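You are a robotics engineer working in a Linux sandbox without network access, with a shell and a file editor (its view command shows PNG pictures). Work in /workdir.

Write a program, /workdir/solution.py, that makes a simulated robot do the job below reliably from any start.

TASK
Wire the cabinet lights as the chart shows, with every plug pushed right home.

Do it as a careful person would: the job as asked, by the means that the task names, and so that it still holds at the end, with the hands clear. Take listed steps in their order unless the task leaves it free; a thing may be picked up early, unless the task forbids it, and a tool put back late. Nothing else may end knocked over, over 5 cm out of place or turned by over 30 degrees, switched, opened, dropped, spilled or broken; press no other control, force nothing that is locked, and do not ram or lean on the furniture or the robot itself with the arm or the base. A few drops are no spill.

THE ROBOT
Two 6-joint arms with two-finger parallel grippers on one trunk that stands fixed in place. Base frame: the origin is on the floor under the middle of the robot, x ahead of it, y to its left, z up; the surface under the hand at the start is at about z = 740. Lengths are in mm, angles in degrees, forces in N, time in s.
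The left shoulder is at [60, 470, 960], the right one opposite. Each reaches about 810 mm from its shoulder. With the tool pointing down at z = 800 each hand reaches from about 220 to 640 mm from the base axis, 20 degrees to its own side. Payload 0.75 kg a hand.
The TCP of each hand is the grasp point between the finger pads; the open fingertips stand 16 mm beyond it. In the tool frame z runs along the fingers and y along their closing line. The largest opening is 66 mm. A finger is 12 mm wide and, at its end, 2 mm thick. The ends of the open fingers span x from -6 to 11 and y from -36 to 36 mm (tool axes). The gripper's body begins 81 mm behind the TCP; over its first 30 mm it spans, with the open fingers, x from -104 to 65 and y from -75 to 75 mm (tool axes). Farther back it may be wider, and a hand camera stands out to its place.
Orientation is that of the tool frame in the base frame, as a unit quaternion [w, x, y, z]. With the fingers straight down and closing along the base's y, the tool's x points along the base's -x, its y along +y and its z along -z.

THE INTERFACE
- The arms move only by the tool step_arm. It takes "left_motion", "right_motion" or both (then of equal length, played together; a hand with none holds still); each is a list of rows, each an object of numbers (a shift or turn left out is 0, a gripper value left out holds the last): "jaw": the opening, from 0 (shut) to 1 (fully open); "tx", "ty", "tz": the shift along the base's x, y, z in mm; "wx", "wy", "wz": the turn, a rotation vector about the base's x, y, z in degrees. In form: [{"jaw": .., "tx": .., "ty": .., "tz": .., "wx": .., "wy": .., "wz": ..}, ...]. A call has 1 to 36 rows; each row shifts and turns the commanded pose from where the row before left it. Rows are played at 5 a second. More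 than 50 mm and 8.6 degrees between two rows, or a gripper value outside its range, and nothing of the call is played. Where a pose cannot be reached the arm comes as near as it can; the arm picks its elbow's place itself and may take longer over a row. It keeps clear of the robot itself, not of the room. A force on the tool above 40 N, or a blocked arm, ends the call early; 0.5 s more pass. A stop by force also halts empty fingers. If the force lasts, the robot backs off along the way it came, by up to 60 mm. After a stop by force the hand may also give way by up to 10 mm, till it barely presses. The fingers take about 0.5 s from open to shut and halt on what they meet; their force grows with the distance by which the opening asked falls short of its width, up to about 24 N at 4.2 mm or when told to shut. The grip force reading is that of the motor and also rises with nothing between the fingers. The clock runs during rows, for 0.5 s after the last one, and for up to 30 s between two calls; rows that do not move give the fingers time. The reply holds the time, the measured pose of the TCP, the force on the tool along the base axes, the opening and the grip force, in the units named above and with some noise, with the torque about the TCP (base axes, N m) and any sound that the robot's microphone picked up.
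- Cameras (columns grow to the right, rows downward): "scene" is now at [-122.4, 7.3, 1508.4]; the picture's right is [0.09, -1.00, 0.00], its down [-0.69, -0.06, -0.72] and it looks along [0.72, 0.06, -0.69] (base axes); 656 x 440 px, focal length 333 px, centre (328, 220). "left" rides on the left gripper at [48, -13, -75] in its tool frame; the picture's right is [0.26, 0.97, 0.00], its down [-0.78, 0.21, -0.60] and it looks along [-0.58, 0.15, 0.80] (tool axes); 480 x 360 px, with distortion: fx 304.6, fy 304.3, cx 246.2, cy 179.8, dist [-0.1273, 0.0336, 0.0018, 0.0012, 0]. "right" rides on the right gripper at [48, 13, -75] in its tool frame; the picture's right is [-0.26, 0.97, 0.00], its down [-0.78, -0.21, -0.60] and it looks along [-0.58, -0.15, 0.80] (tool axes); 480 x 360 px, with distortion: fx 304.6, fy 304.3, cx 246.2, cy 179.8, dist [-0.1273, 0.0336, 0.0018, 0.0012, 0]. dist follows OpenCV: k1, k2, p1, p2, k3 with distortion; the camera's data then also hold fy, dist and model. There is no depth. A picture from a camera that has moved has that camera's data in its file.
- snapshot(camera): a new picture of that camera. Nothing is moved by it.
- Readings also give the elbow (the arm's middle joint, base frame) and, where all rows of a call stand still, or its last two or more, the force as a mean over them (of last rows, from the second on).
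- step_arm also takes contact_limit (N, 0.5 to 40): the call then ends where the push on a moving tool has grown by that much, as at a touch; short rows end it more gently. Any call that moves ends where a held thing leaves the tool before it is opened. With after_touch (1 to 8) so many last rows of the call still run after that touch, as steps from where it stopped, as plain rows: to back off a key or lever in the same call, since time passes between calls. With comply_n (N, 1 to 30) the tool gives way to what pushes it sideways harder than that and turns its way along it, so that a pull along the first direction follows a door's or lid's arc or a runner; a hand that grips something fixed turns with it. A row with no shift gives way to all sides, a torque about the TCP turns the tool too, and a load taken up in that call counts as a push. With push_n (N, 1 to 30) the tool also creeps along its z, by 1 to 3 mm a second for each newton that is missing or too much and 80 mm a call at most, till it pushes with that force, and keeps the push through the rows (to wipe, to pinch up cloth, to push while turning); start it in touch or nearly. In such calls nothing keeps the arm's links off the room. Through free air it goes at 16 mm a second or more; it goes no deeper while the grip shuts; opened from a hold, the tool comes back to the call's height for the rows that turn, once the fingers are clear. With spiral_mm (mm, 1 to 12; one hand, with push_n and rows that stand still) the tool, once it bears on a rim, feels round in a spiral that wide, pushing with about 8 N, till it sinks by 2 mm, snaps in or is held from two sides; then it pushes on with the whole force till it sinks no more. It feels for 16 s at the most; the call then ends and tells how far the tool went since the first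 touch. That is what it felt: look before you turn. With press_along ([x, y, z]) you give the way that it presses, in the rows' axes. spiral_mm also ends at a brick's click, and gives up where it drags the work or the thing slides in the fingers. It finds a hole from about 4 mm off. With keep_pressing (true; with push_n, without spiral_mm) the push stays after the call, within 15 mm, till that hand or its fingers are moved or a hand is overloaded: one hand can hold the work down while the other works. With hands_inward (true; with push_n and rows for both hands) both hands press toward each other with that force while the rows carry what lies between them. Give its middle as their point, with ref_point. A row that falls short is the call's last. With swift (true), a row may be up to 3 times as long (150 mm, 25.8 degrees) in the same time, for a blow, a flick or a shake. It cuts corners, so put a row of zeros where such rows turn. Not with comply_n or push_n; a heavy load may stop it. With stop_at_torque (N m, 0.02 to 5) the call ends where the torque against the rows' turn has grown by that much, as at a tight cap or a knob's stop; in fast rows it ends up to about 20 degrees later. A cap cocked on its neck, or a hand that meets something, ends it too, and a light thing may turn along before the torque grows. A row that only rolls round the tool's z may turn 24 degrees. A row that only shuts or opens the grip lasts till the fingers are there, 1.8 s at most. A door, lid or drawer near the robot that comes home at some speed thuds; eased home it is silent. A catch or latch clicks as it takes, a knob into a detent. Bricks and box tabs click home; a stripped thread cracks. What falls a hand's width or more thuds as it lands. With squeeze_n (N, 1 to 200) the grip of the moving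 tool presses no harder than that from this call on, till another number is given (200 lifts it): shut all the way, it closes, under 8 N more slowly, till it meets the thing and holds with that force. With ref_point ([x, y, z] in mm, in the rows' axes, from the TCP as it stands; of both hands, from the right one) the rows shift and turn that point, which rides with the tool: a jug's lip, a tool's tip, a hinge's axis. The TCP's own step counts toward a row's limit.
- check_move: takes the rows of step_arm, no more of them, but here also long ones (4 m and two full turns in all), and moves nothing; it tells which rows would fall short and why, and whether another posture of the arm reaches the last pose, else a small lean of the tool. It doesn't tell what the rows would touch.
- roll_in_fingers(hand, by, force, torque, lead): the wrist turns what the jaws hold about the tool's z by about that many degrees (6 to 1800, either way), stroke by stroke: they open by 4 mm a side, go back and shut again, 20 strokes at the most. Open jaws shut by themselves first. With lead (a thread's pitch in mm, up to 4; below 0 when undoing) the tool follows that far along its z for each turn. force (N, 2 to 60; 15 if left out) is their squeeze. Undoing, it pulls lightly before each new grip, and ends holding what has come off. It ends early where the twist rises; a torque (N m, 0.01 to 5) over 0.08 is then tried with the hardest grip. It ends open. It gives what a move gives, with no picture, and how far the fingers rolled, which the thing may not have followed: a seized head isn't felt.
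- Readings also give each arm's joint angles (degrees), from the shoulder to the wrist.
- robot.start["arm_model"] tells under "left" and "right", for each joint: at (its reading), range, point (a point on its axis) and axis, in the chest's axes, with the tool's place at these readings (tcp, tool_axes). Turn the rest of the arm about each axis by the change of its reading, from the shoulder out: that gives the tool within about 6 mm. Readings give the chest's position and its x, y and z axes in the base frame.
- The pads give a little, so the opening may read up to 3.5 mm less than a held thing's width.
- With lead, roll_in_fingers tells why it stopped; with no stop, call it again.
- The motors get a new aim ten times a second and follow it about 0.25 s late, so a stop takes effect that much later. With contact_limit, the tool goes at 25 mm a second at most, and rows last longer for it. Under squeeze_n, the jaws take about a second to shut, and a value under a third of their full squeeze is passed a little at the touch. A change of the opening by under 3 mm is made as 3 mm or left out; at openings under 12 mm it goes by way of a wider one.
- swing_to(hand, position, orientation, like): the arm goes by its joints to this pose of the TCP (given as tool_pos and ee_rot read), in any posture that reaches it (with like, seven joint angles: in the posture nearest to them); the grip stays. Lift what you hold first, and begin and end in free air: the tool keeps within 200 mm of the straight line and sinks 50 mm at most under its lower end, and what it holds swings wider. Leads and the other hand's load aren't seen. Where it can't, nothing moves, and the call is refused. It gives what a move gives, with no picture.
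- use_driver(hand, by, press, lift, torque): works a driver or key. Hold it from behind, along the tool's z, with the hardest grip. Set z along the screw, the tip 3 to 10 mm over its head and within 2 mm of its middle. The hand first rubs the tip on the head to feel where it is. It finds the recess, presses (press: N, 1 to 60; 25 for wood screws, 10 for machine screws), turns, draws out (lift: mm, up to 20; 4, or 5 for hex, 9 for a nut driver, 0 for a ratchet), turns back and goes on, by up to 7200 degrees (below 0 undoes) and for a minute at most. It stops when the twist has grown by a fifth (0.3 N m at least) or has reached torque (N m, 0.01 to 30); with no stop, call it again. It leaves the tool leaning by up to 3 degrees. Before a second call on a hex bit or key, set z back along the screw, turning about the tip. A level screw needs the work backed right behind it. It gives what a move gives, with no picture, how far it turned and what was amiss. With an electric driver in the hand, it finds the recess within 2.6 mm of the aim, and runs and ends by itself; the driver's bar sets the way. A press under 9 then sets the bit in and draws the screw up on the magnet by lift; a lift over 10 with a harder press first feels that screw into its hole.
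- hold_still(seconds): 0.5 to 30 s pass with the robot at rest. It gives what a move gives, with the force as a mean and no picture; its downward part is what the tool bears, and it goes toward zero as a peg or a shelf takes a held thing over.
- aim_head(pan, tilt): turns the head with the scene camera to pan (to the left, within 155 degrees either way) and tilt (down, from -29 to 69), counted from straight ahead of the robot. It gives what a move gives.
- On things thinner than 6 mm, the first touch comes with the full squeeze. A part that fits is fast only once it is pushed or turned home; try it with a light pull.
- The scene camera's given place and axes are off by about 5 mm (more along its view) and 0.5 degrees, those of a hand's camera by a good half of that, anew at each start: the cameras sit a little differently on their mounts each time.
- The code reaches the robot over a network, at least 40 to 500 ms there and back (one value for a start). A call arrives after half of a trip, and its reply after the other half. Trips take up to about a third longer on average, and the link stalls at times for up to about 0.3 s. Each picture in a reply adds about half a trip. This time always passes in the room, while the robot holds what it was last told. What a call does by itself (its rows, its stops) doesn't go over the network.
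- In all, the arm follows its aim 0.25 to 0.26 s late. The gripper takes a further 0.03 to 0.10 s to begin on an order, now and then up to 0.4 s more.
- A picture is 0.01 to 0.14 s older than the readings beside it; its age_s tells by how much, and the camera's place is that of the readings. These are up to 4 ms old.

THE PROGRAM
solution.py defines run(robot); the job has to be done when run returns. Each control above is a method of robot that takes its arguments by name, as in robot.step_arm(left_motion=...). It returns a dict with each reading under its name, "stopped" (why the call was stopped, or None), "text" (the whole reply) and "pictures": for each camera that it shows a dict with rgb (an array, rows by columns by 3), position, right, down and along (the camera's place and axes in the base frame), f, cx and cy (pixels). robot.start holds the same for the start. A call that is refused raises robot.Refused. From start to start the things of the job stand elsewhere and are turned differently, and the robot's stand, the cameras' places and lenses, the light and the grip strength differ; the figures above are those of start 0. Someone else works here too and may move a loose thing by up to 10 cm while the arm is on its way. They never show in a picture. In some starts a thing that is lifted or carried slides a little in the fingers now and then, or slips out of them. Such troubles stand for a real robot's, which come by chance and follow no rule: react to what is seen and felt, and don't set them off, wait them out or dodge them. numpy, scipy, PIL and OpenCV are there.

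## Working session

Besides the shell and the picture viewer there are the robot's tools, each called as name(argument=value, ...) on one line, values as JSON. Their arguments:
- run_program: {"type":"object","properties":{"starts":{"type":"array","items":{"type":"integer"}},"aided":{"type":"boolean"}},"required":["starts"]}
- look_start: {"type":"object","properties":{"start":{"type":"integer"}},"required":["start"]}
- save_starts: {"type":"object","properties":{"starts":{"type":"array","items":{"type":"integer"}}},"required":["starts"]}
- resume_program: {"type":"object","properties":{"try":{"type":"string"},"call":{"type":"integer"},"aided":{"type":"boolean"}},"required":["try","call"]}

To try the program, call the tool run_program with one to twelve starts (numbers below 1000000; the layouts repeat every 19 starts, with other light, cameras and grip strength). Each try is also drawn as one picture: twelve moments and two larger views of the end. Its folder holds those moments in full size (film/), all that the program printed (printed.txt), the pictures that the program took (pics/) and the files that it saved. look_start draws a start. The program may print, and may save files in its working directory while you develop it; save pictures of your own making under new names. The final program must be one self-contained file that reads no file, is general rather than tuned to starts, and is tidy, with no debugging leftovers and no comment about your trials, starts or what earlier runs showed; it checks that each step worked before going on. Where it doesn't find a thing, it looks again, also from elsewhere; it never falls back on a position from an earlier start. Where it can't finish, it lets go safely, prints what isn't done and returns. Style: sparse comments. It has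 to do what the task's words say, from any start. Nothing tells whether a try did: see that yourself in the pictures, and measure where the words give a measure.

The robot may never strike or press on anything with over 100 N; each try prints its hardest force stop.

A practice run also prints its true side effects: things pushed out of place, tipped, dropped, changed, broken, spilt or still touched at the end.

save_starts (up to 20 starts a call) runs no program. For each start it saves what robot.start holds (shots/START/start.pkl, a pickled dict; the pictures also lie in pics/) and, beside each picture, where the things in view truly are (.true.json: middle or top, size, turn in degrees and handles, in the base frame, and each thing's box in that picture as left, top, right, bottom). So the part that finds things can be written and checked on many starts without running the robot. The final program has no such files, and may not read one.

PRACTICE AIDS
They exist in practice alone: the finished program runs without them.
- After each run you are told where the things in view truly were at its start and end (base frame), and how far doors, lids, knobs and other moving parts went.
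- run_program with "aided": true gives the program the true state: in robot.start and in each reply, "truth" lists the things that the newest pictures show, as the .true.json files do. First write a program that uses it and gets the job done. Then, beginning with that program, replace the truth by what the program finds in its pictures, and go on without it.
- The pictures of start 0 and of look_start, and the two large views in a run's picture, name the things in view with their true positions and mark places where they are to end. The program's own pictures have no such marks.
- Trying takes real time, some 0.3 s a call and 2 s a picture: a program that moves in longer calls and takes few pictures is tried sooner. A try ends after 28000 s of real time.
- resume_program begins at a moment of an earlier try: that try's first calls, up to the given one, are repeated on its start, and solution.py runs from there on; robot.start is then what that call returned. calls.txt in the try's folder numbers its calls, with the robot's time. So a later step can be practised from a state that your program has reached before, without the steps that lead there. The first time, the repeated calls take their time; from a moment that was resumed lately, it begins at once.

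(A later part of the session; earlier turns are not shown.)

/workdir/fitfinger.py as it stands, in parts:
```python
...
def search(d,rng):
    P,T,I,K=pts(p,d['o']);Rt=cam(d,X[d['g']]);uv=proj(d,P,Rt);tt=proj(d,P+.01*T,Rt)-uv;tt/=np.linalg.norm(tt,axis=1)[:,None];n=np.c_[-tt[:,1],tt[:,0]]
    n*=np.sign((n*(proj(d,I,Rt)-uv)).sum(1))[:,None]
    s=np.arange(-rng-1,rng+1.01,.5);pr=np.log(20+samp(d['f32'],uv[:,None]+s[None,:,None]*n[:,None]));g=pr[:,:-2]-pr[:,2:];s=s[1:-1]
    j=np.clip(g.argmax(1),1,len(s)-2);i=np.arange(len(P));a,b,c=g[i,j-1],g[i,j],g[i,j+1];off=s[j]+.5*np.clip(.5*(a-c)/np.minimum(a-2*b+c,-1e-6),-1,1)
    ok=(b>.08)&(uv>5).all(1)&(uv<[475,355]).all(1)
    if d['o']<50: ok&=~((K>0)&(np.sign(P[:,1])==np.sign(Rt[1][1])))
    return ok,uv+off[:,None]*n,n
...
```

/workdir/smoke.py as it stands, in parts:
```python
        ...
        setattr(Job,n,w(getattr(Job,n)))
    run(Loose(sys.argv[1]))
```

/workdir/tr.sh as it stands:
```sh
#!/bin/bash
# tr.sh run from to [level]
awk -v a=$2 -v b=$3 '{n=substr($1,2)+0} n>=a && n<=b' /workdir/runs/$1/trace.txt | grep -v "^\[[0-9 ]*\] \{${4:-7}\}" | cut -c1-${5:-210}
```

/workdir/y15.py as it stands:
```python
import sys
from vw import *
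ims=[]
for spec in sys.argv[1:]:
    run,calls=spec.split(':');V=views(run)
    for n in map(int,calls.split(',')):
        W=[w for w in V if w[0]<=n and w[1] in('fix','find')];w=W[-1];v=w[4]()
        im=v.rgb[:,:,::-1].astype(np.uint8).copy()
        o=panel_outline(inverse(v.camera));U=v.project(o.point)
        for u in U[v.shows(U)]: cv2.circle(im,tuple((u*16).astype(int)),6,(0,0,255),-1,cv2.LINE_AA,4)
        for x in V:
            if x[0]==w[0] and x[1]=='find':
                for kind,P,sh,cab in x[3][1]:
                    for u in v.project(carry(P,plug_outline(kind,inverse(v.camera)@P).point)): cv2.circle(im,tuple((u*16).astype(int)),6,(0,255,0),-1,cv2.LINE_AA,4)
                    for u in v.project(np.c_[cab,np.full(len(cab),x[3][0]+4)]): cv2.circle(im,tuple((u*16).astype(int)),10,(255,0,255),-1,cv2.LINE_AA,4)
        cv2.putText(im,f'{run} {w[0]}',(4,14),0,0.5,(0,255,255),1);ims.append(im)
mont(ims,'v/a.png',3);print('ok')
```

```bash
cd /workdir && sed -i 's/^    run(Loose(sys.argv\[1\]))/    Job.neighbours=lambda s,k:[]\n    run(Loose(sys.argv[1]))/' smoke.py && timeout 500 python smoke.py 012_start47 2>&1 | tail -c 900
```

```text
find 9 2.5s; grasp 18 0.3s; carry_over 24 0.1s; hold_panel 28 0.0s; enter 45 0.6s; push_home 50 0.1s; find 53 3.1s; grasp 65 0.3s; carry_over 77 0.2s; hold_panel 129 0.0s; the left hand was stopped on its way
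the right hand was stopped on its way
the right hand was stopped on its way
the right hand was stopped on its way
the right hand was stopped on its way
the right hand was stopped on its way
the right hand was stopped on its way
the right hand was stopped on its way
the right hand was stopped on its way
the right hand was stopped on its way
the right hand was stopped on its way
the right hand was stopped on its way
the left hand was stopped on its way
the right hand was stopped on its way
Not plugged home: driver OUT, switch OUT, splitter IN, lamp A, splitter A, splitter B, lamp B, splitter C, lamp C
```

run_program(starts=[58,59,60,63,66,71,74,57], aided=true)

```text
start 58: the program ran to its end; ended at 783 s after 512 calls; force stops 1, the hardest at 40 N; side effects: none; picture: runs/014_start58/film.png
truly, at the start (base frame, mm): black lead middle [413.0, 300.0, 761.0]; black plug middle [512.0, 340.0, 764.0], turned -90.0 degrees; black plug middle [512.0, 260.0, 764.0], turned -90.0 degrees; black lead middle [413.0, 155.0, 761.0]; black plug middle [512.0, 195.0, 764.0], turned -90.0 degrees; black plug middle [512.0, 115.0, 764.0], turned -90.0 degrees; white lead middle [413.0, 10.0, 761.0]; white plug middle [504.0, 50.0, 764.0], turned -90.0 degrees; white plug middle [504.0, -30.0, 764.0], turned -90.0 degrees; white lead middle [413.0, -135.0, 761.0]; white plug middle [504.0, -95.0, 764.0], turned -90.0 degrees; white plug middle [504.0, -175.0, 764.0], turned -90.0 degrees; white lead middle [413.0, -280.0, 761.0]; white plug middle [504.0, -240.0, 764.0], turned -90.0 degrees; white plug middle [504.0, -320.0, 764.0], turned -90.0 degrees; light panel middle [353.0, 10.0, 762.0], turned -90.0 degrees
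truly, at the end (base frame, mm): black lead middle [257.0, 221.0, 788.0]; black plug middle [288.0, 271.0, 771.0], turned 90.0 degrees; black plug middle [288.0, 193.0, 771.0], turned -90.0 degrees; black lead middle [195.0, 85.0, 763.0]; black plug middle [288.0, 159.0, 771.0], turned -90.0 degrees; black plug middle [288.0, -3.0, 771.0], turned -90.0 degrees; white lead middle [317.0, 31.0, 795.0]; white plug middle [280.0, 81.0, 771.0], turned -90.0 degrees; white plug middle [442.0, -24.0, 769.0], turned -57.0 degrees; white lead middle [410.0, -152.0, 761.0]; white plug middle [495.0, -95.0, 764.0], turned -79.0 degrees; white plug middle [505.0, -175.0, 764.0], turned -81.0 degrees; white lead middle [413.0, -280.0, 761.0]; white plug middle [504.0, -239.0, 764.0], turned -90.0 degrees; white plug middle [504.0, -320.0, 764.0], turned -90.0 degrees; rubber mallet middle [540.0, -573.0, 889.0], turned 90.0 degrees
Not plugged home: splitter A, splitter B, lamp B, splitter C, lamp C

start 59: the program ran to its end; ended at 1257 s after 656 calls; force stops 0; side effects: none; picture: runs/014_start59/film.png
truly, at the start (base frame, mm): black lead middle [413.0, 350.0, 761.0]; black plug middle [512.0, 390.0, 764.0], turned -90.0 degrees; black plug middle [512.0, 310.0, 764.0], turned -90.0 degrees; black lead middle [413.0, 205.0, 761.0]; black plug middle [512.0, 245.0, 764.0], turned -90.0 degrees; black plug middle [512.0, 165.0, 764.0], turned -90.0 degrees; white lead middle [413.0, 60.0, 761.0]; white plug middle [504.0, 100.0, 764.0], turned -90.0 degrees; white plug middle [504.0, 20.0, 764.0], turned -90.0 degrees; white lead middle [413.0, -85.0, 761.0]; white plug middle [504.0, -45.0, 764.0], turned -90.0 degrees; white plug middle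 [504.0, -125.0, 764.0], turned -90.0 degrees; white lead middle [413.0, -230.0, 761.0]; white plug middle [504.0, -190.0, 764.0], turned -90.0 degrees; white plug middle [504.0, -270.0, 764.0], turned -90.0 degrees; light panel middle [353.0, 60.0, 762.0], turned -90.0 degrees
truly, at the end (base frame, mm): black lead middle [257.0, 272.0, 790.0]; black plug middle [288.0, 321.0, 771.0], turned 90.0 degrees; black plug middle [288.0, 243.0, 771.0], turned -90.0 degrees; black lead middle [194.0, 134.0, 763.0]; black plug middle [288.0, 209.0, 771.0], turned -90.0 degrees; black plug middle [288.0, 47.0, 771.0], turned -90.0 degrees; white lead middle [228.0, 74.0, 795.0]; white plug middle [280.0, 131.0, 771.0], turned -90.0 degrees; white plug middle [280.0, 13.0, 771.0], turned -90.0 degrees; white lead middle [225.0, -75.0, 787.0]; white plug middle [280.0, -21.0, 771.0], turned -90.0 degrees; white plug middle [280.0, -139.0, 771.0], turned -91.0 degrees; white lead middle [264.0, -146.0, 771.0]; white plug middle [280.0, -239.0, 771.0], turned -90.0 degrees; white plug middle [280.0, -55.0, 771.0], turned 90.0 degrees; rubber mallet middle [540.0, -523.0, 889.0], turned 90.0 degrees
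All plugs are home.

start 60: the program ran to its end; ended at 790 s after 529 calls; force stops 1, the hardest at 43 N; side effects: none; picture: runs/014_start60/film.png
truly, at the start (base frame, mm): black lead middle [413.0, 250.0, 761.0]; black plug middle [512.0, 290.0, 764.0], turned -90.0 degrees; black plug middle [512.0, 210.0, 764.0], turned -90.0 degrees; black lead middle [413.0, 105.0, 761.0]; black plug middle [512.0, 145.0, 764.0], turned -90.0 degrees; black plug middle [512.0, 65.0, 764.0], turned -90.0 degrees; white lead middle [413.0, -40.0, 761.0]; white plug middle [504.0, 0.0, 764.0], turned -90.0 degrees; white plug middle [504.0, -80.0, 764.0], turned -90.0 degrees; white lead middle [413.0, -185.0, 761.0]; white plug middle [504.0, -145.0, 764.0], turned -90.0 degrees; white plug middle [504.0, -225.0, 764.0], turned -90.0 degrees; white lead middle [413.0, -330.0, 761.0]; white plug middle [504.0, -290.0, 764.0], turned -90.0 degrees; white plug middle [504.0, -370.0, 764.0], turned -90.0 degrees; light panel middle [353.0, -40.0, 762.0], turned -90.0 degrees
truly, at the end (base frame, mm): black lead middle [255.0, 170.0, 788.0]; black plug middle [288.0, 220.0, 771.0], turned 90.0 degrees; black plug middle [288.0, 142.0, 771.0], turned -90.0 degrees; black lead middle [219.0, 51.0, 767.0]; black plug middle [288.0, 108.0, 771.0], turned -90.0 degrees; black plug middle [288.0, -55.0, 771.0], turned -90.0 degrees; white lead middle [225.0, -263.0, 770.0]; white plug middle [280.0, -340.0, 771.0], turned 90.0 degrees; white plug middle [280.0, -156.0, 771.0], turned -90.0 degrees; white lead middle [190.0, -41.0, 763.0]; white plug middle [280.0, 30.0, 771.0], turned -90.0 degrees; white plug middle [280.0, -88.0, 771.0],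 turned -90.0 degrees; white lead middle [243.0, -212.0, 765.0]; white plug middle [280.0, -122.0, 771.0], turned -90.0 degrees; white plug middle [280.0, -240.0, 771.0], turned -63.0 degrees; orange t-shirt middle [388.0, 498.0, 784.0], its own corners (two of the hem, then the upper outer ends) [[380.0, 592.0, 743.0], [406.0, 488.0, 742.0], [259.0, 579.0, 752.0], [447.0, 567.0, 741.0]], the middle of its top edge [356.0, 388.0, 745.0], 12% lying open
All plugs are home.

start 63: the program ran to its end; ended at 3248 s after 1465 calls; force stops 25, the hardest at 40 N; side effects: none; picture: runs/014_start63/film.png
truly, at the start (base frame, mm): black lead middle [502.0, 263.0, 761.0]; black plug middle [601.0, 304.0, 764.0], turned -90.0 degrees; black plug middle [601.0, 224.0, 764.0], turned -90.0 degrees; black lead middle [503.0, 118.0, 761.0]; black plug middle [601.0, 159.0, 764.0], turned -90.0 degrees; black plug middle [602.0, 79.0, 764.0], turned -90.0 degrees; white lead middle [503.0, -27.0, 761.0]; white plug middle [594.0, 14.0, 764.0], turned -90.0 degrees; white plug middle [595.0, -66.0, 764.0], turned -90.0 degrees; white lead middle [504.0, -172.0, 761.0]; white plug middle [595.0, -131.0, 764.0], turned -90.0 degrees; white plug middle [595.0, -211.0, 764.0], turned -90.0 degrees; white lead middle [505.0, -317.0, 761.0]; white plug middle [596.0, -276.0, 764.0], turned -90.0 degrees; white plug middle [596.0, -356.0, 764.0], turned -90.0 degrees; light panel middle [443.0, -27.0, 762.0], turned -90.0 degrees
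truly, at the end (base frame, mm): black lead middle [307.0, 182.0, 777.0]; black plug middle [376.0, 232.0, 771.0], turned 93.0 degrees; black plug middle [378.0, 154.0, 771.0], turned -89.0 degrees; black lead middle [338.0, 18.0, 767.0]; black plug middle [378.0, 120.0, 771.0], turned -89.0 degrees; black plug middle [376.0, -42.0, 771.0], turned -90.0 degrees; white lead middle [356.0, -233.0, 770.0]; white plug middle [373.0, -328.0, 771.0], turned 91.0 degrees; white plug middle [372.0, -144.0, 771.0], turned -89.0 degrees; white lead middle [353.0, -63.0, 771.0]; white plug middle [371.0, -76.0, 771.0], turned -90.0 degrees; white plug middle [370.0, 42.0, 771.0], turned -88.0 degrees; white lead middle [333.0, -207.0, 764.0]; white plug middle [369.0, -110.0, 772.0], turned -90.0 degrees; white plug middle [372.0, -228.0, 771.0], turned -93.0 degrees; orange t-shirt middle [488.0, 498.0, 784.0], its own corners (two of the hem, then the upper outer ends) [[480.0, 592.0, 743.0], [506.0, 488.0, 742.0], [359.0, 579.0, 752.0], [547.0, 567.0, 741.0]], the middle of its top edge [456.0, 388.0, 745.0], 12% lying open
truly, parts that move: first rail dowel slides from 0 (shut) to 14 (open) mm: 0 at the start, 0 to 0 on the way, 0 at the end
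the plug lies askew in the fingers
the pin does not find the hole
the right hand was stopped on its way
the plug is not where it was
the plug is not where it was
the plug is not where it was
the right hand was stopped on its way
no loose black plug is to be seen
the right hand was stopped on its way
the right hand was stopped on its way
the plug is not where it was
no loose black plug is to be seen
no loose black plug is to be seen
the plug is not where it was
the right hand was stopped on its way
the fingers do not hold the plug
no loose black plug is to be seen
Not plugged home: splitter IN, splitter B

start 66: the program ran to its end; ended at 1000 s after 573 calls; force stops 17, the hardest at 40 N; side effects: none; picture: runs/014_start66/film.png
truly, at the start (base frame, mm): black lead middle [513.0, 300.0, 761.0]; black plug middle [612.0, 340.0, 764.0], turned -90.0 degrees; black plug middle [612.0, 260.0, 764.0], turned -90.0 degrees; black lead middle [513.0, 155.0, 761.0]; black plug middle [612.0, 195.0, 764.0], turned -90.0 degrees; black plug middle [612.0, 115.0, 764.0], turned -90.0 degrees; white lead middle [513.0, 10.0, 761.0]; white plug middle [604.0, 50.0, 764.0], turned -90.0 degrees; white lead middle [513.0, -135.0, 761.0]; white plug middle [604.0, -95.0, 764.0], turned -90.0 degrees; white lead middle [513.0, -280.0, 761.0]; white plug middle [604.0, -240.0, 764.0], turned -90.0 degrees; white plug middle [604.0, -320.0, 764.0], turned -90.0 degrees; light panel middle [453.0, 10.0, 762.0], turned -90.0 degrees; rubber mallet middle [640.0, -573.0, 889.0], turned 90.0 degrees; orange t-shirt middle [488.0, 548.0, 784.0], its own corners (two of the hem, then the upper outer ends) [[480.0, 642.0, 743.0], [506.0, 538.0, 742.0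], [359.0, 629.0, 752.0], [547.0, 617.0, 741.0]], the middle of its top edge [456.0, 438.0, 745.0], 12% lying open
truly, at the end (base frame, mm): black lead middle [361.0, 216.0, 787.0]; black plug middle [390.0, 267.0, 771.0], turned 90.0 degrees; black plug middle [390.0, 189.0, 771.0], turned -89.0 degrees; black lead middle [299.0, 95.0, 763.0]; black plug middle [391.0, 155.0, 771.0], turned -90.0 degrees; black plug middle [383.0, -7.0, 771.0], turned -90.0 degrees; white lead middle [517.0, 8.0, 761.0]; white plug middle [609.0, -31.0, 764.0], turned -89.0 degrees; white lead middle [393.0, -68.0, 776.0]; white plug middle [384.0, -41.0, 771.0], turned -89.0 degrees; white plug middle [535.0, -115.0, 768.0], turned -102.0 degrees; white lead middle [520.0, -282.0, 761.0]; white plug middle [611.0, -241.0, 764.0], turned -89.0 degrees; white plug middle [612.0, -321.0, 764.0], turned -89.0 degrees; orange t-shirt middle [488.0, 548.0, 784.0], its own corners (two of the hem, then the upper outer ends) [[480.0, 642.0, 743.0], [506.0, 538.0, 742.0], [359.0, 629.0, 752.0], [547.0, 617.0, 741.0]], the middle of its top edge [456.0, 438.0, 745.0], 12% lying open; rubber mallet middle [640.0, -573.0, 889.0], turned 90.0 degrees
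Not plugged home: splitter IN, lamp A, splitter B, lamp B, splitter C, lamp C

start 71: the program ran to its end; ended at 1115 s after 630 calls; force stops 3, the hardest at 40 N; side effects: none; picture: runs/014_start71/film.png
truly, at the start (base frame, mm): black lead middle [510.0, 421.0, 761.0]; black plug middle [609.0, 460.0, 764.0], turned -90.0 degrees; black plug middle [609.0, 380.0, 764.0], turned -90.0 degrees; black lead middle [509.0, 276.0, 761.0]; black plug middle [608.0, 315.0, 764.0], turned -90.0 degrees; black plug middle [608.0, 235.0, 764.0], turned -90.0 degrees; white lead middle [508.0, 131.0, 761.0]; white plug middle [600.0, 170.0, 764.0], turned -90.0 degrees; white plug middle [599.0, 90.0, 764.0], turned -90.0 degrees; white lead middle [508.0, -14.0, 761.0]; white plug middle [599.0, 25.0, 764.0], turned -90.0 degrees; white plug middle [598.0, -55.0, 764.0], turned -90.0 degrees; white lead middle [507.0, -159.0, 761.0]; white plug middle [598.0, -120.0, 764.0], turned -90.0 degrees; white plug middle [598.0, -200.0, 764.0], turned -90.0 degrees; light panel middle [448.0, 131.0, 762.0], turned -90.0 degrees
truly, at the end (base frame, mm): black lead middle [343.0, 340.0, 794.0]; black plug middle [385.0, 392.0, 771.0], turned 90.0 degrees; black plug middle [384.0, 314.0, 771.0], turned -90.0 degrees; black lead middle [289.0, 204.0, 763.0]; black plug middle [384.0, 280.0, 771.0], turned -90.0 degrees; black plug middle [383.0, 118.0, 771.0], turned -90.0 degrees; white lead middle [367.0, 150.0, 795.0]; white plug middle [376.0, 202.0, 771.0], turned -90.0 degrees; white plug middle [375.0, 84.0, 771.0], turned 90.0 degrees; white lead middle [345.0, -79.0, 783.0]; white plug middle [373.0, -168.0, 771.0], turned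 91.0 degrees; white plug middle [374.0, 16.0, 771.0], turned -90.0 degrees; white lead middle [297.0, -41.0, 764.0]; white plug middle [375.0, 50.0, 771.0], turned -90.0 degrees; white plug middle [374.0, -68.0, 771.0], turned -90.0 degrees; rubber mallet middle [640.0, -473.0, 889.0], turned 90.0 degrees
the plug is not where it was
the right hand was stopped on its way
the right hand was stopped on its way
the right hand was stopped on its way
All plugs are home.

start 74: the program ran to its end; ended at 1099 s after 666 calls; force stops 7, the hardest at 40 N; side effects: none; picture: runs/014_start74/film.png
truly, at the start (base frame, mm): black lead middle [513.0, 450.0, 761.0]; black plug middle [612.0, 490.0, 764.0], turned -90.0 degrees; black plug middle [612.0, 410.0, 764.0], turned -90.0 degrees; black lead middle [513.0, 305.0, 761.0]; black plug middle [612.0, 345.0, 764.0], turned -90.0 degrees; black plug middle [612.0, 265.0, 764.0], turned -90.0 degrees; white lead middle [513.0, 160.0, 761.0]; white lead middle [513.0, 15.0, 761.0]; white lead middle [513.0, -130.0, 761.0]; light panel middle [453.0, 160.0, 762.0], turned -90.0 degrees; rubber mallet middle [640.0, -423.0, 889.0], turned 90.0 degrees; third rail dowel middle [805.0, -530.0, 911.0], slid to 0.0 (shut 0.0, open 14.0)
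truly, at the end (base frame, mm): black lead middle [355.0, 371.0, 787.0]; black plug middle [388.0, 421.0, 771.0], turned 90.0 degrees; black plug middle [388.0, 343.0, 771.0], turned -90.0 degrees; black lead middle [294.0, 231.0, 764.0]; black plug middle [387.0, 309.0, 771.0], turned -90.0 degrees; black plug middle [388.0, 147.0, 771.0], turned -90.0 degrees; white lead middle [327.0, 176.0, 792.0]; white plug middle [380.0, 231.0, 771.0], turned -90.0 degrees; white plug middle [380.0, 113.0, 771.0], turned -90.0 degrees; white lead middle [417.0, 136.0, 776.0]; white plug middle [380.0, 79.0, 771.0], turned -90.0 degrees; white plug middle [526.0, 71.0, 764.0], turned 43.0 degrees; white lead middle [513.0, -130.0, 761.0]; rubber mallet middle [640.0, -423.0, 889.0], turned 90.0 degrees; light panel middle [454.0, 161.0, 762.0], turned -90.0 degrees; orange t-shirt middle [487.0, 698.0, 784.0], its own corners (two of the hem, then the upper outer ends) [[479.0, 792.0, 743.0], [506.0, 688.0, 742.0], [358.0, 779.0, 752.0], [547.0, 767.0, 741.0]], the middle of its top edge [455.0, 588.0, 745.0], 12% lying open
truly, parts that move: third rail dowel slides from 0 (shut) to 14 (open) mm: 0 at the start, 0 to 0 on the way, 0 at the end
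Not plugged home: lamp B, splitter C, lamp C

start 57: the program ran to its end; ended at 790 s after 512 calls; force stops 0; side effects: none; picture: runs/014_start57/film.png
truly, at the start (base frame, mm): black lead middle [463.0, 350.0, 761.0]; black plug middle [562.0, 390.0, 764.0], turned -90.0 degrees; black plug middle [562.0, 310.0, 764.0], turned -90.0 degrees; black lead middle [463.0, 205.0, 761.0]; black plug middle [562.0, 245.0, 764.0], turned -90.0 degrees; black plug middle [562.0, 165.0, 764.0], turned -90.0 degrees; white lead middle [463.0, 60.0, 761.0]; white plug middle [554.0, 100.0, 764.0], turned -90.0 degrees; white plug middle [554.0, 20.0, 764.0], turned -90.0 degrees; white lead middle [463.0, -85.0, 761.0]; white plug middle [554.0, -45.0, 764.0], turned -90.0 degrees; white plug middle [554.0, -125.0, 764.0], turned -90.0 degrees; white lead middle [463.0, -230.0, 761.0]; white plug middle [554.0, -190.0, 764.0], turned -90.0 degrees; white plug middle [554.0, -270.0, 764.0], turned -90.0 degrees; light panel middle [403.0, 60.0, 762.0], turned -90.0 degrees
truly, at the end (base frame, mm): black lead middle [307.0, 271.0, 788.0]; black plug middle [338.0, 321.0, 771.0], turned 90.0 degrees; black plug middle [337.0, 243.0, 771.0], turned -90.0 degrees; black lead middle [243.0, 132.0, 763.0]; black plug middle [337.0, 209.0, 771.0], turned -90.0 degrees; black plug middle [337.0, 47.0, 771.0], turned -90.0 degrees; white lead middle [463.0, 60.0, 761.0]; white plug middle [554.0, 100.0, 764.0], turned -90.0 degrees; white plug middle [554.0, 20.0, 764.0], turned -90.0 degrees; white lead middle [351.0, -57.0, 765.0]; white plug middle [480.0, -39.0, 765.0], turned 117.0 degrees; white plug middle [329.0, 13.0, 771.0], turned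 -90.0 degrees; white lead middle [463.0, -230.0, 761.0]; white plug middle [554.0, -190.0, 764.0], turned -90.0 degrees; white plug middle [554.0, -270.0, 764.0], turned -90.0 degrees; orange t-shirt middle [438.0, 598.0, 784.0], its own corners (two of the hem, then the upper outer ends) [[430.0, 692.0, 743.0], [456.0, 588.0, 742.0], [309.0, 679.0, 752.0], [497.0, 667.0, 741.0]], the middle of its top edge [406.0, 488.0, 745.0], 12% lying open
the plug is not where it was
the plug is not where it was
Not plugged home: lamp A, splitter B, lamp B, splitter C, lamp C
```

```bash
cd /workdir && cat > ev.py <<'E'
import re,sys
for run in sys.argv[1:]:
    print('\n==',run,end='')
    last=None
    for l in open(f'runs/{run}/trace.txt'):
        n=l.split()[0][1:]
        m=re.search(r"FIND \('(\w)\w+', \[(.*?)\], (.*?)\) \[(.*?)\] h(\S+) d(\S+) (.*)",l)
        if m:
            x,y,z=map(float,m[4].split());so=m[7].replace('splitter ','s').replace('lamp ','l').replace('switch ','w').replace('driver ','d')
            print(('\n' if so!=last else ' ;')+f" {n}:{'1' if m[3]=='None' else '2'}({x:.0f},{y:.0f} h{m[5]}{' d'+m[6] if abs(int(m[6]))>3 else ''})>{so}",end='');last=so
        m=re.search(r"grasp (\w)\w+ (\w)\w+ \S+ (p\S+)",l)
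        if m: print(f' {m[1]}{m[3]}',end='')
        if 'set_down done' in l: print(' down',end='')
        m=re.search(r'\] (\w+) TROUBLE (.*)',l)
        if m and m[1] not in('connect',): print(f' !{n}:{m[1]}:{m[2][4:24]}',end='')
        if re.search(r'\] HOME',l): print(' HOME',end='')
        if 'NOT HOME' in l: print(f' {n}:nothome',end='')
        if 'passed its limit' in l: print(' F',end='')
        if 'inspect done' in l: print(f' {n}:INSP',end='')
print()
E
python ev.py 014_start{58,57,66,74}
```

```text
== 014_start58
 11:1(211,240 h-1)>wIN lp4 HOME
 79:2(145,302 h39)>dOUT lp4 HOME
 120:1(213,95 h-0)>sIN lp4 F HOME
 170:2(100,99 h14 d16)>wOUT lp4 down ; 188:2(130,93 h11 d13)>wOUT lp-1 HOME
 238:1(211,29 h-0)>lA lp7 HOME
 291:2(162,-62 h-25 d10)>sA rp8 down ; 310:2(162,-61 h-22 d8)>sA rp9 down ; 333:2(164,-53 h-19 d10)>sA rp9 down ; 353:2(164,-53 h-17 d10)>sA rp9 down ; 371:2(167,-52 h-17 d9)>sA rp11 down ; 386:2(167,-52 h-16 d9)>sA rp10 down ; 401:2(167,-52 h-16 d8)>sA rp11 down ; 417:2(167,-48 h-14 d9)>sA rp13 down ; 432:2(157,-49 h-14 d15)>sA rp15 down ; 450:2(159,-49 h-14 d13)>sA rp12 down ; 471:2(162,-43 h-11 d13)>sA rp17 down 511:INSP
== 014_start57
 11:1(211,240 h0)>wIN lp4 HOME
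 65:2(154,179 h-23 d13)>dOUT !67:grasp:plug is not where it ; 87:2(18,208 h-180)>dOUT !90:grasp:plug is not where it ; 94:2(140,304 h42)>dOUT lp4 HOME
 140:1(213,94 h0)>sIN lp4 HOME
 183:2(112,102 h10)>wOUT lp4 HOME
 230:1(209,-194 h-1)>sA rp5 HOME
 311:2(153,-110 h17)>lA rp4 down ; 330:2(138,-108 h21)>lA rp4 down ; 345:2(141,-100 h26)>lA rp5 down ; 365:2(133,-101 h28)>lA rp4 down ; 381:2(135,-94 h30)>lA rp4 down ; 399:2(138,-114 h23)>lA rp4 down ; 415:2(140,-108 h23)>lA rp5 down ; 432:2(137,-107 h24)>lA rp4 down ; 451:2(137,-103 h25)>lA rp5 down ; 466:2(136,-100 h27)>lA rp5 down ; 481:2(135,-92 h30)>lA rp5 down 511:INSP
== 014_start66
 11:1(209,238 h0)>wIN lp5 HOME
 71:2(146,303 h39)>dOUT lp5 HOME
 119:1(211,95 h0)>sIN lp17 F F F F F F 164:nothome F F F F F 196:nothome
 199:2(111,108 h10)>wOUT lp4 HOME
 248:1(210,-115 h-0)>lA rp25 down
 274:1(154,-128 h-16)>sA rp7 F HOME
 325:2(94,-151 h-7)>lA rp4 down ; 342:2(131,-145 h-19 d13)>lA rp10 down ; 362:2(131,-141 h-19 d13)>lA rp13 down ; 384:2(131,-141 h-20 d13)>lA rp12 down ; 404:2(132,-141 h-20 d11)>lA rp13 down ; 424:2(132,-142 h-21 d14)>lA rp12 down ; 445:2(133,-143 h-23 d10)>lA rp9 down ; 460:2(136,-139 h-21 d10)>lA rp10 down ; 480:2(134,-136 h-20 d11)>lA rp11 down ; 503:2(136,-136 h-20 d10)>lA rp13 down F F F F F 555:nothome 572:INSP
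== 014_start74
 11:1(210,240 h-1)>wIN lp5 HOME
 67:2(134,301 h44)>dOUT lp5 HOME
 113:1(212,94 h0)>sIN lp5 HOME
 158:2(109,103 h10)>wOUT lp5 F F F F F F 209:nothome
 221:1(211,30 h1)>lA lp5 HOME
 276:2(159,-68 h-19)>sA lp5 HOME
 347:1(210,-116 h1)>sB lp35 down ; 371:1(132,-151 h-48)>sB lp14 F HOME
 417:2(171,-196 h-38)>lB lp34 down ; 439:2(116,-225 h-66)>lB lp30 down ; 467:2(130,-221 h-56)>lB lp29 down ; 494:2(130,-219 h-58)>lB lp29 down ; 520:2(128,-220 h-58)>lB lp28 down ; 543:2(134,-219 h-53)>lB lp27 down ; 569:2(127,-191 h-61)>lB lp25 down ; 593:2(138,-160 h-54)>lB lp17 down ; 612:2(130,-157 h-58)>lB lp16 down ; 630:2(137,-126 h-52)>lB lp11 down 665:INSP
```

```bash
cd /workdir && ./tr.sh 014_start58 289 331 5 200 | grep -v "press\|plugs" | cut -c1-170; ./tr.sh 014_start57 224 231 5 420; ./tr.sh 014_start66 240 249 5 420; ./tr.sh 014_start66 150 197 5 220 | grep -v measure| cut -c1-150
```

```text
[291 463] FIND ('white', ['splitter A'], 'lamp A') [161.7 -62.    5.1] h-25 d10 splitter A
[296 476]   measure [163.6 -61.3   6.5] h-23 d-0 | err [ 2.4  0.9 -1.5] true d8
[299 479]   measure [163.1 -60.6   7.8] h-24 d6 | err [ 2.   1.6 -0.4] true d8
[304 486] grasp right False 11.8 p8 share 0.86 [-1.   0.   6.9] [164.5 -59.9   8.8] h-24 d10 | err [2.3 1.3 0.4] true d8
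[308 494] set_down done
[310 496] FIND ('white', ['splitter A'], 'lamp A') [161.6 -61.1   3.8] h-22 d8 splitter A
[312 501]   measure [160.7 -61.2   9.3] h-20 d9 | err [1.5 0.1 1. ] true d11
[317 507]   measure [161.  -60.9   8.7] h-20 d8 | err [1.9 0.5 0.4] true d11
[327 518] grasp right False 11.8 p9 share 0.79 [ 0.3  0.2 10.7] [161.6 -62.1   9.4] h-20 d13 | err [2.5 0.2 0.9] true d11
[331 526] set_down done
[226 402] plugs 0.0 [209.9 -50.4   6.5] h-1 d-0 0.83 79 []; [209.8  29.1   6.5] h1 d0 0.71 79 [];
[226 402] plugs 24.6
[226 402] plugs -18.0
[228 411] plugs 0.0 [209.8  29.4   6.5] h-2 d-0 0.82 31 []; [ 209.2 -193.1    6.5] h-2 d-0 0.80 15 []; [209.6 -49.9   6.5] h-0 d-0 0.78 23 []; [279.5 -84.2   6.5] h1 d-0 0.52 41 [];
[228 411] plugs 24.6
[228 411] plugs -18.0
[230 420] plugs 0.0 [207.9 -49.9   6.5] h-0 d0 0.81 48 []; [208.   29.1   6.5] h1 d0 0.72 57 [];
[230 420] FIND ('white', ['lamp A', 'splitter A'], None) [ 208.9 -194.3    6.5] h-1 d0 splitter A
[241 399] plugs 0.0 [ 210.3 -194.6    6.5] h-1 d-0 0.92 79 [3]; [209.7 -50.5   6.5] h1 d-0 0.90 79 []; [ 210.4 -259.1    6.5] h-3 d-0 0.83 9 []; [ 210.1 -115.1    6.5] h-0 d-0 0.79 79 [0];
[244 410] plugs 0.0 [211.7  29.9   8.5] h14 d56 0.99 76 []; [208.3 -49.6   6.5] h1 d-0 0.82 59 [];
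[244 410] plugs 24.6
[244 410] plugs -18.0 [ 288.6 -102.6  -11.5] h-96 d0 0.53 72 [];
[246 421] plugs 0.0 [208.6 -48.5   6.5] h-0 d-0 0.79 24 []; [208.6  30.4   6.5] h2 d-0 0.77 30 [];
[246 421] plugs 24.6
[246 421] plugs -18.0 [286.7 -98.2 -10.4] h-80 d6 0.53 55 [];
[248 430] plugs 0.0 [207.3  30.1   6.5] h1 d0 0.91 53 []; [207.  -48.7   6.5] h0 d0 0.79 47 [];
[248 430] FIND ('white', ['lamp A', 'splitter A'], None) [ 210.1 -115.1    6.5] h-0 d-0 lamp A
[150 246] enter done
[151 250]    press left 15 [366.0, 6.0, 780.4] [-15.6, 11.98, 4.92]
[152 252]    press left 21 [366.5, 5.6, 780.8] [-24.3, 14.14, 6.89] stopped in row 5 (left hand): the force on the tool passed its limit at 40 N (the 
[155 257]    press left 25 [366.6, 3.9, 781.6] [-12.28, 13.59, 3.74] stopped in row 5 (left hand): the force on the tool passed its limit at 40 N (the
[158 261]    press left 27 [367.3, 2.5, 781.8] [-12.09, 13.49, 2.69] stopped in row 5 (left hand): the force on the tool passed its limit at 40 N (the
[160 264]    press left 27 [367.3, 1.7, 782.2] [-12.19, 13.4, 1.97] stopped in row 5 (left hand): the force on the tool passed its limit at 40 N (the 
[162 266]    press left 1 [367.3, 1.7, 782.5] [-3.11, 3.8, 0.91]
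[164 270] NOT HOME splitter IN
[171 281] depth splitter IN 20.288388285365585
[182 299]    press right 20 [323.1, -200.1, 772.0] [1.95, -2.59, 18.29]
[182 299] hold_panel done
[183 303]    press left 15 [368.2, 1.8, 781.0] [-17.77, 10.49, 7.01]
[184 304]    press left 21 [368.1, 1.3, 781.7] [-25.75, 13.42, 4.66] stopped in row 3 (left hand): the force on the tool passed its limit at 40 N (the
[187 309]    press left 25 [368.6, 0.2, 782.2] [-12.26, 13.88, 1.88] stopped in row 5 (left hand): the force on the tool passed its limit at 40 N (the
[190 313]    press left 27 [372.2, -1.6, 782.4] [-13.36, 15.51, 1.72] stopped in row 5 (left hand): the force on the tool passed its limit at 40 N (th
[192 315]    press left 27 [372.4, -1.9, 783.6] [-13.94, 16.88, -3.14] left hand out of reach, approached as far as the arm can: row 3 (row 3: joint 2
[194 318]    press left 1 [372.6, -1.6, 782.5] [-1.02, -1.48, 1.36]
[196 321] NOT HOME splitter IN
[196 321] secure done
```

```bash
cd /workdir && python y15.py 014_start57:227,230,311 014_start58:238,291 014_start66:248
```

```text
ok
```

View /workdir/v/a.png

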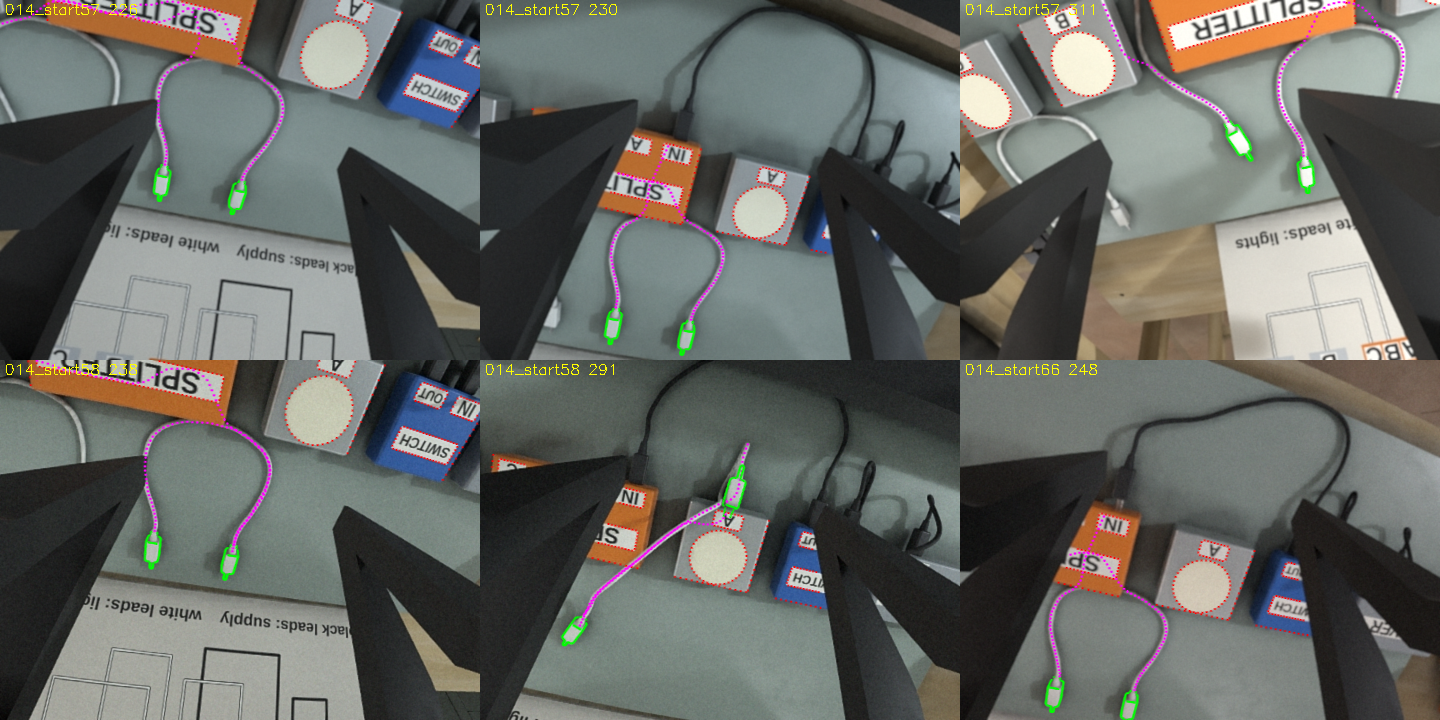

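```bash
cd /workdir && python ev.py 014_start{63,71,59,60} | cut -c1-700
```

```text
== 014_start63
 11:1(211,239 h0)>wIN lp4 !28:carry_over:plug lies askew in t down
 36:1(144,290 h50)>dOUT lp8 F HOME
 103:2(182,196 h-16 d20)>wIN lp2 HOME
 154:1(212,95 h-0)>sIN lp25 down ; 171:1(183,96 h10)>sIN lp19 down ; 187:1(171,105 h22)>sIN lp19 F F F F F F 237:nothome F F F F F F 265:nothome
 272:2(108,138 h31 d4)>wOUT lp4 HOME
 328:1(209,-114 h-2)>lA rp11 F F !500:enter:pin does not find th down
 511:1(140,-104 h-6 d20)>sA rp4 HOME
 619:2(118,-109 h36 d12)>lA rp15 !633:carry_over:right hand was stopp down ; 639:2(135,-104 h19)>lA rp12 689:nothome
 701:1(211,-260 h-2)>sB rp5 F F F F 777:nothome HOME
 806:2(157,-254 h-52 d7)>lB rp6 HOME
 865:1(9,-286 h92 d49)>lC !871:grasp:plug is not where it ; 891:1(9,-324 h-95 d11)>lC !893:grasp:plug is not where it
 915:1(210,-51 h-1)>sC rp31 down ; 939:1(170,-48 h17)>sC rp12 HOME
 988:2(139,16 h50)>lC rp17 HOME F F 1069:nothome 1095:INSP
 1134:2(-21,-30 h111)>sIN !1136:grasp:plug is not where it !1139:overlook:right hand was stopp !1139:find:right hand was stopp !1183:find:oose black plug is t ; 1191:2(-40,-29 h165)>sIN !1194:settle:right hand was stopp !1194:grasp:right hand was stopp !1197:overlook:right hand was stopp !1197:find:right hand was stopp ; 1228:2(13,202 h-64 d13)>sIN !1230:grasp:plug is not where it !1273:find:oose black plug is t !1315:find:oose black plug is t ; 1351:2(-41,-29 h163)>sIN !1353:grasp:plug is not where it !1356:overlook:right hand was stopp !1356:find:right hand was stopp ; 1360:2(-10,-18 h-71)>sIN !1371:grasp:fingers do not hold  !1417:find:oose black plug is t F F F F 1448:nothome 1464:INSP
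== 014_start71
 11:1(208,240 h-1)>wIN lp4 HOME
 56:2(142,295 h37)>dOUT lp4 HOME
 101:1(211,95 h-0)>sIN lp4 HOME
 144:2(112,102 h10)>wOUT lp4 HOME
 192:1(210,-116 h0)>lA lp38 down ; 218:1(210,28 h-2)>lA lp4 HOME
 279:2(178,-59 h-41)>sA lp11 HOME
 328:1(208,-259 h-2)>sB rp15 F F F HOME
 390:2(129,-254 h-14 d10)>lB rp8 HOME
 449:1(209,-195 h0)>sC rp29 down ; 473:1(134,-151 h58)>sC rp17 HOME
 537:2(72,-186 h3 d62)>lC !542:grasp:plug is not where it !544:let_go:right hand was stopp !546:let_go:right hand was stopp !548:let_go:right hand was stopp !549:overlook:right hand was stopp !549:find:right hand was stopp !551:let_go:right hand was stopp !553:let_go:right hand was stopp !555:let_go:right hand was stopp !556:overlook:right hand was stopp !556:find:right hand was stopp !558:let_go:right hand was stopp !560:let_go:right hand was stopp !562:let_go:right hand was stopp !563:overlook:right hand was stopp !563:find:right hand was stopp !565:let_go:right hand was stopp !567:let_go:right hand was stopp ; 573:2(82,-162 h-88)>lC rp2 HOME 629:INSP
== 014_start59
 11:1(207,240 h-2 d13)>wIN lp4 HOME
 80:2(146,308 h41)>dOUT lp9 down ; 94:2(148,308 h41)>dOUT lp4 HOME
 141:1(211,94 h0)>sIN lp4 HOME
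 186:2(102,103 h10)>wOUT lp4 HOME
 229:1(211,30 h1)>lA lp4 HOME
 309:2(164,-63 h-27 d17)>sA lp13 down ; 332:2(170,-62 h-25 d10)>sA lp16 down ; 351:2(172,-64 h-27 d7)>sA lp15 down ; 373:2(176,-66 h-29)>sA lp5 HOME
 448:1(203,-116 h10)>sB rp5 HOME
 494:2(175,-216 h-13)>lB rp4 HOME
 542:1(204,-260 h0)>lC rp4 HOME
 590:2(180,-353 h-32)>sC rp5 HOME 655:INSP
== 014_start60
 11:1(210,239 h-0)>wIN lp5 HOME
 53:2(139,303 h45)>dOUT lp4 HOME
 101:1(212,95 h-0)>sIN lp5 F HOME
 143:2(145,131 h24 d8)>wOUT lp4 HOME
 185:1(210,-114 h-0)>lA rp5 HOME
 229:2(114,-81 h-21 d23)>sA rp7 HOME
 303:1(211,-260 h-2)>sB rp5 HOME
 348:2(146,-240 h-50)>lB rp6 HOME
 413:1(210,-51 h0)>sC rp4 HOME
 461:2(142,19 h51)>lC rp5 HOME 528:INSP
```

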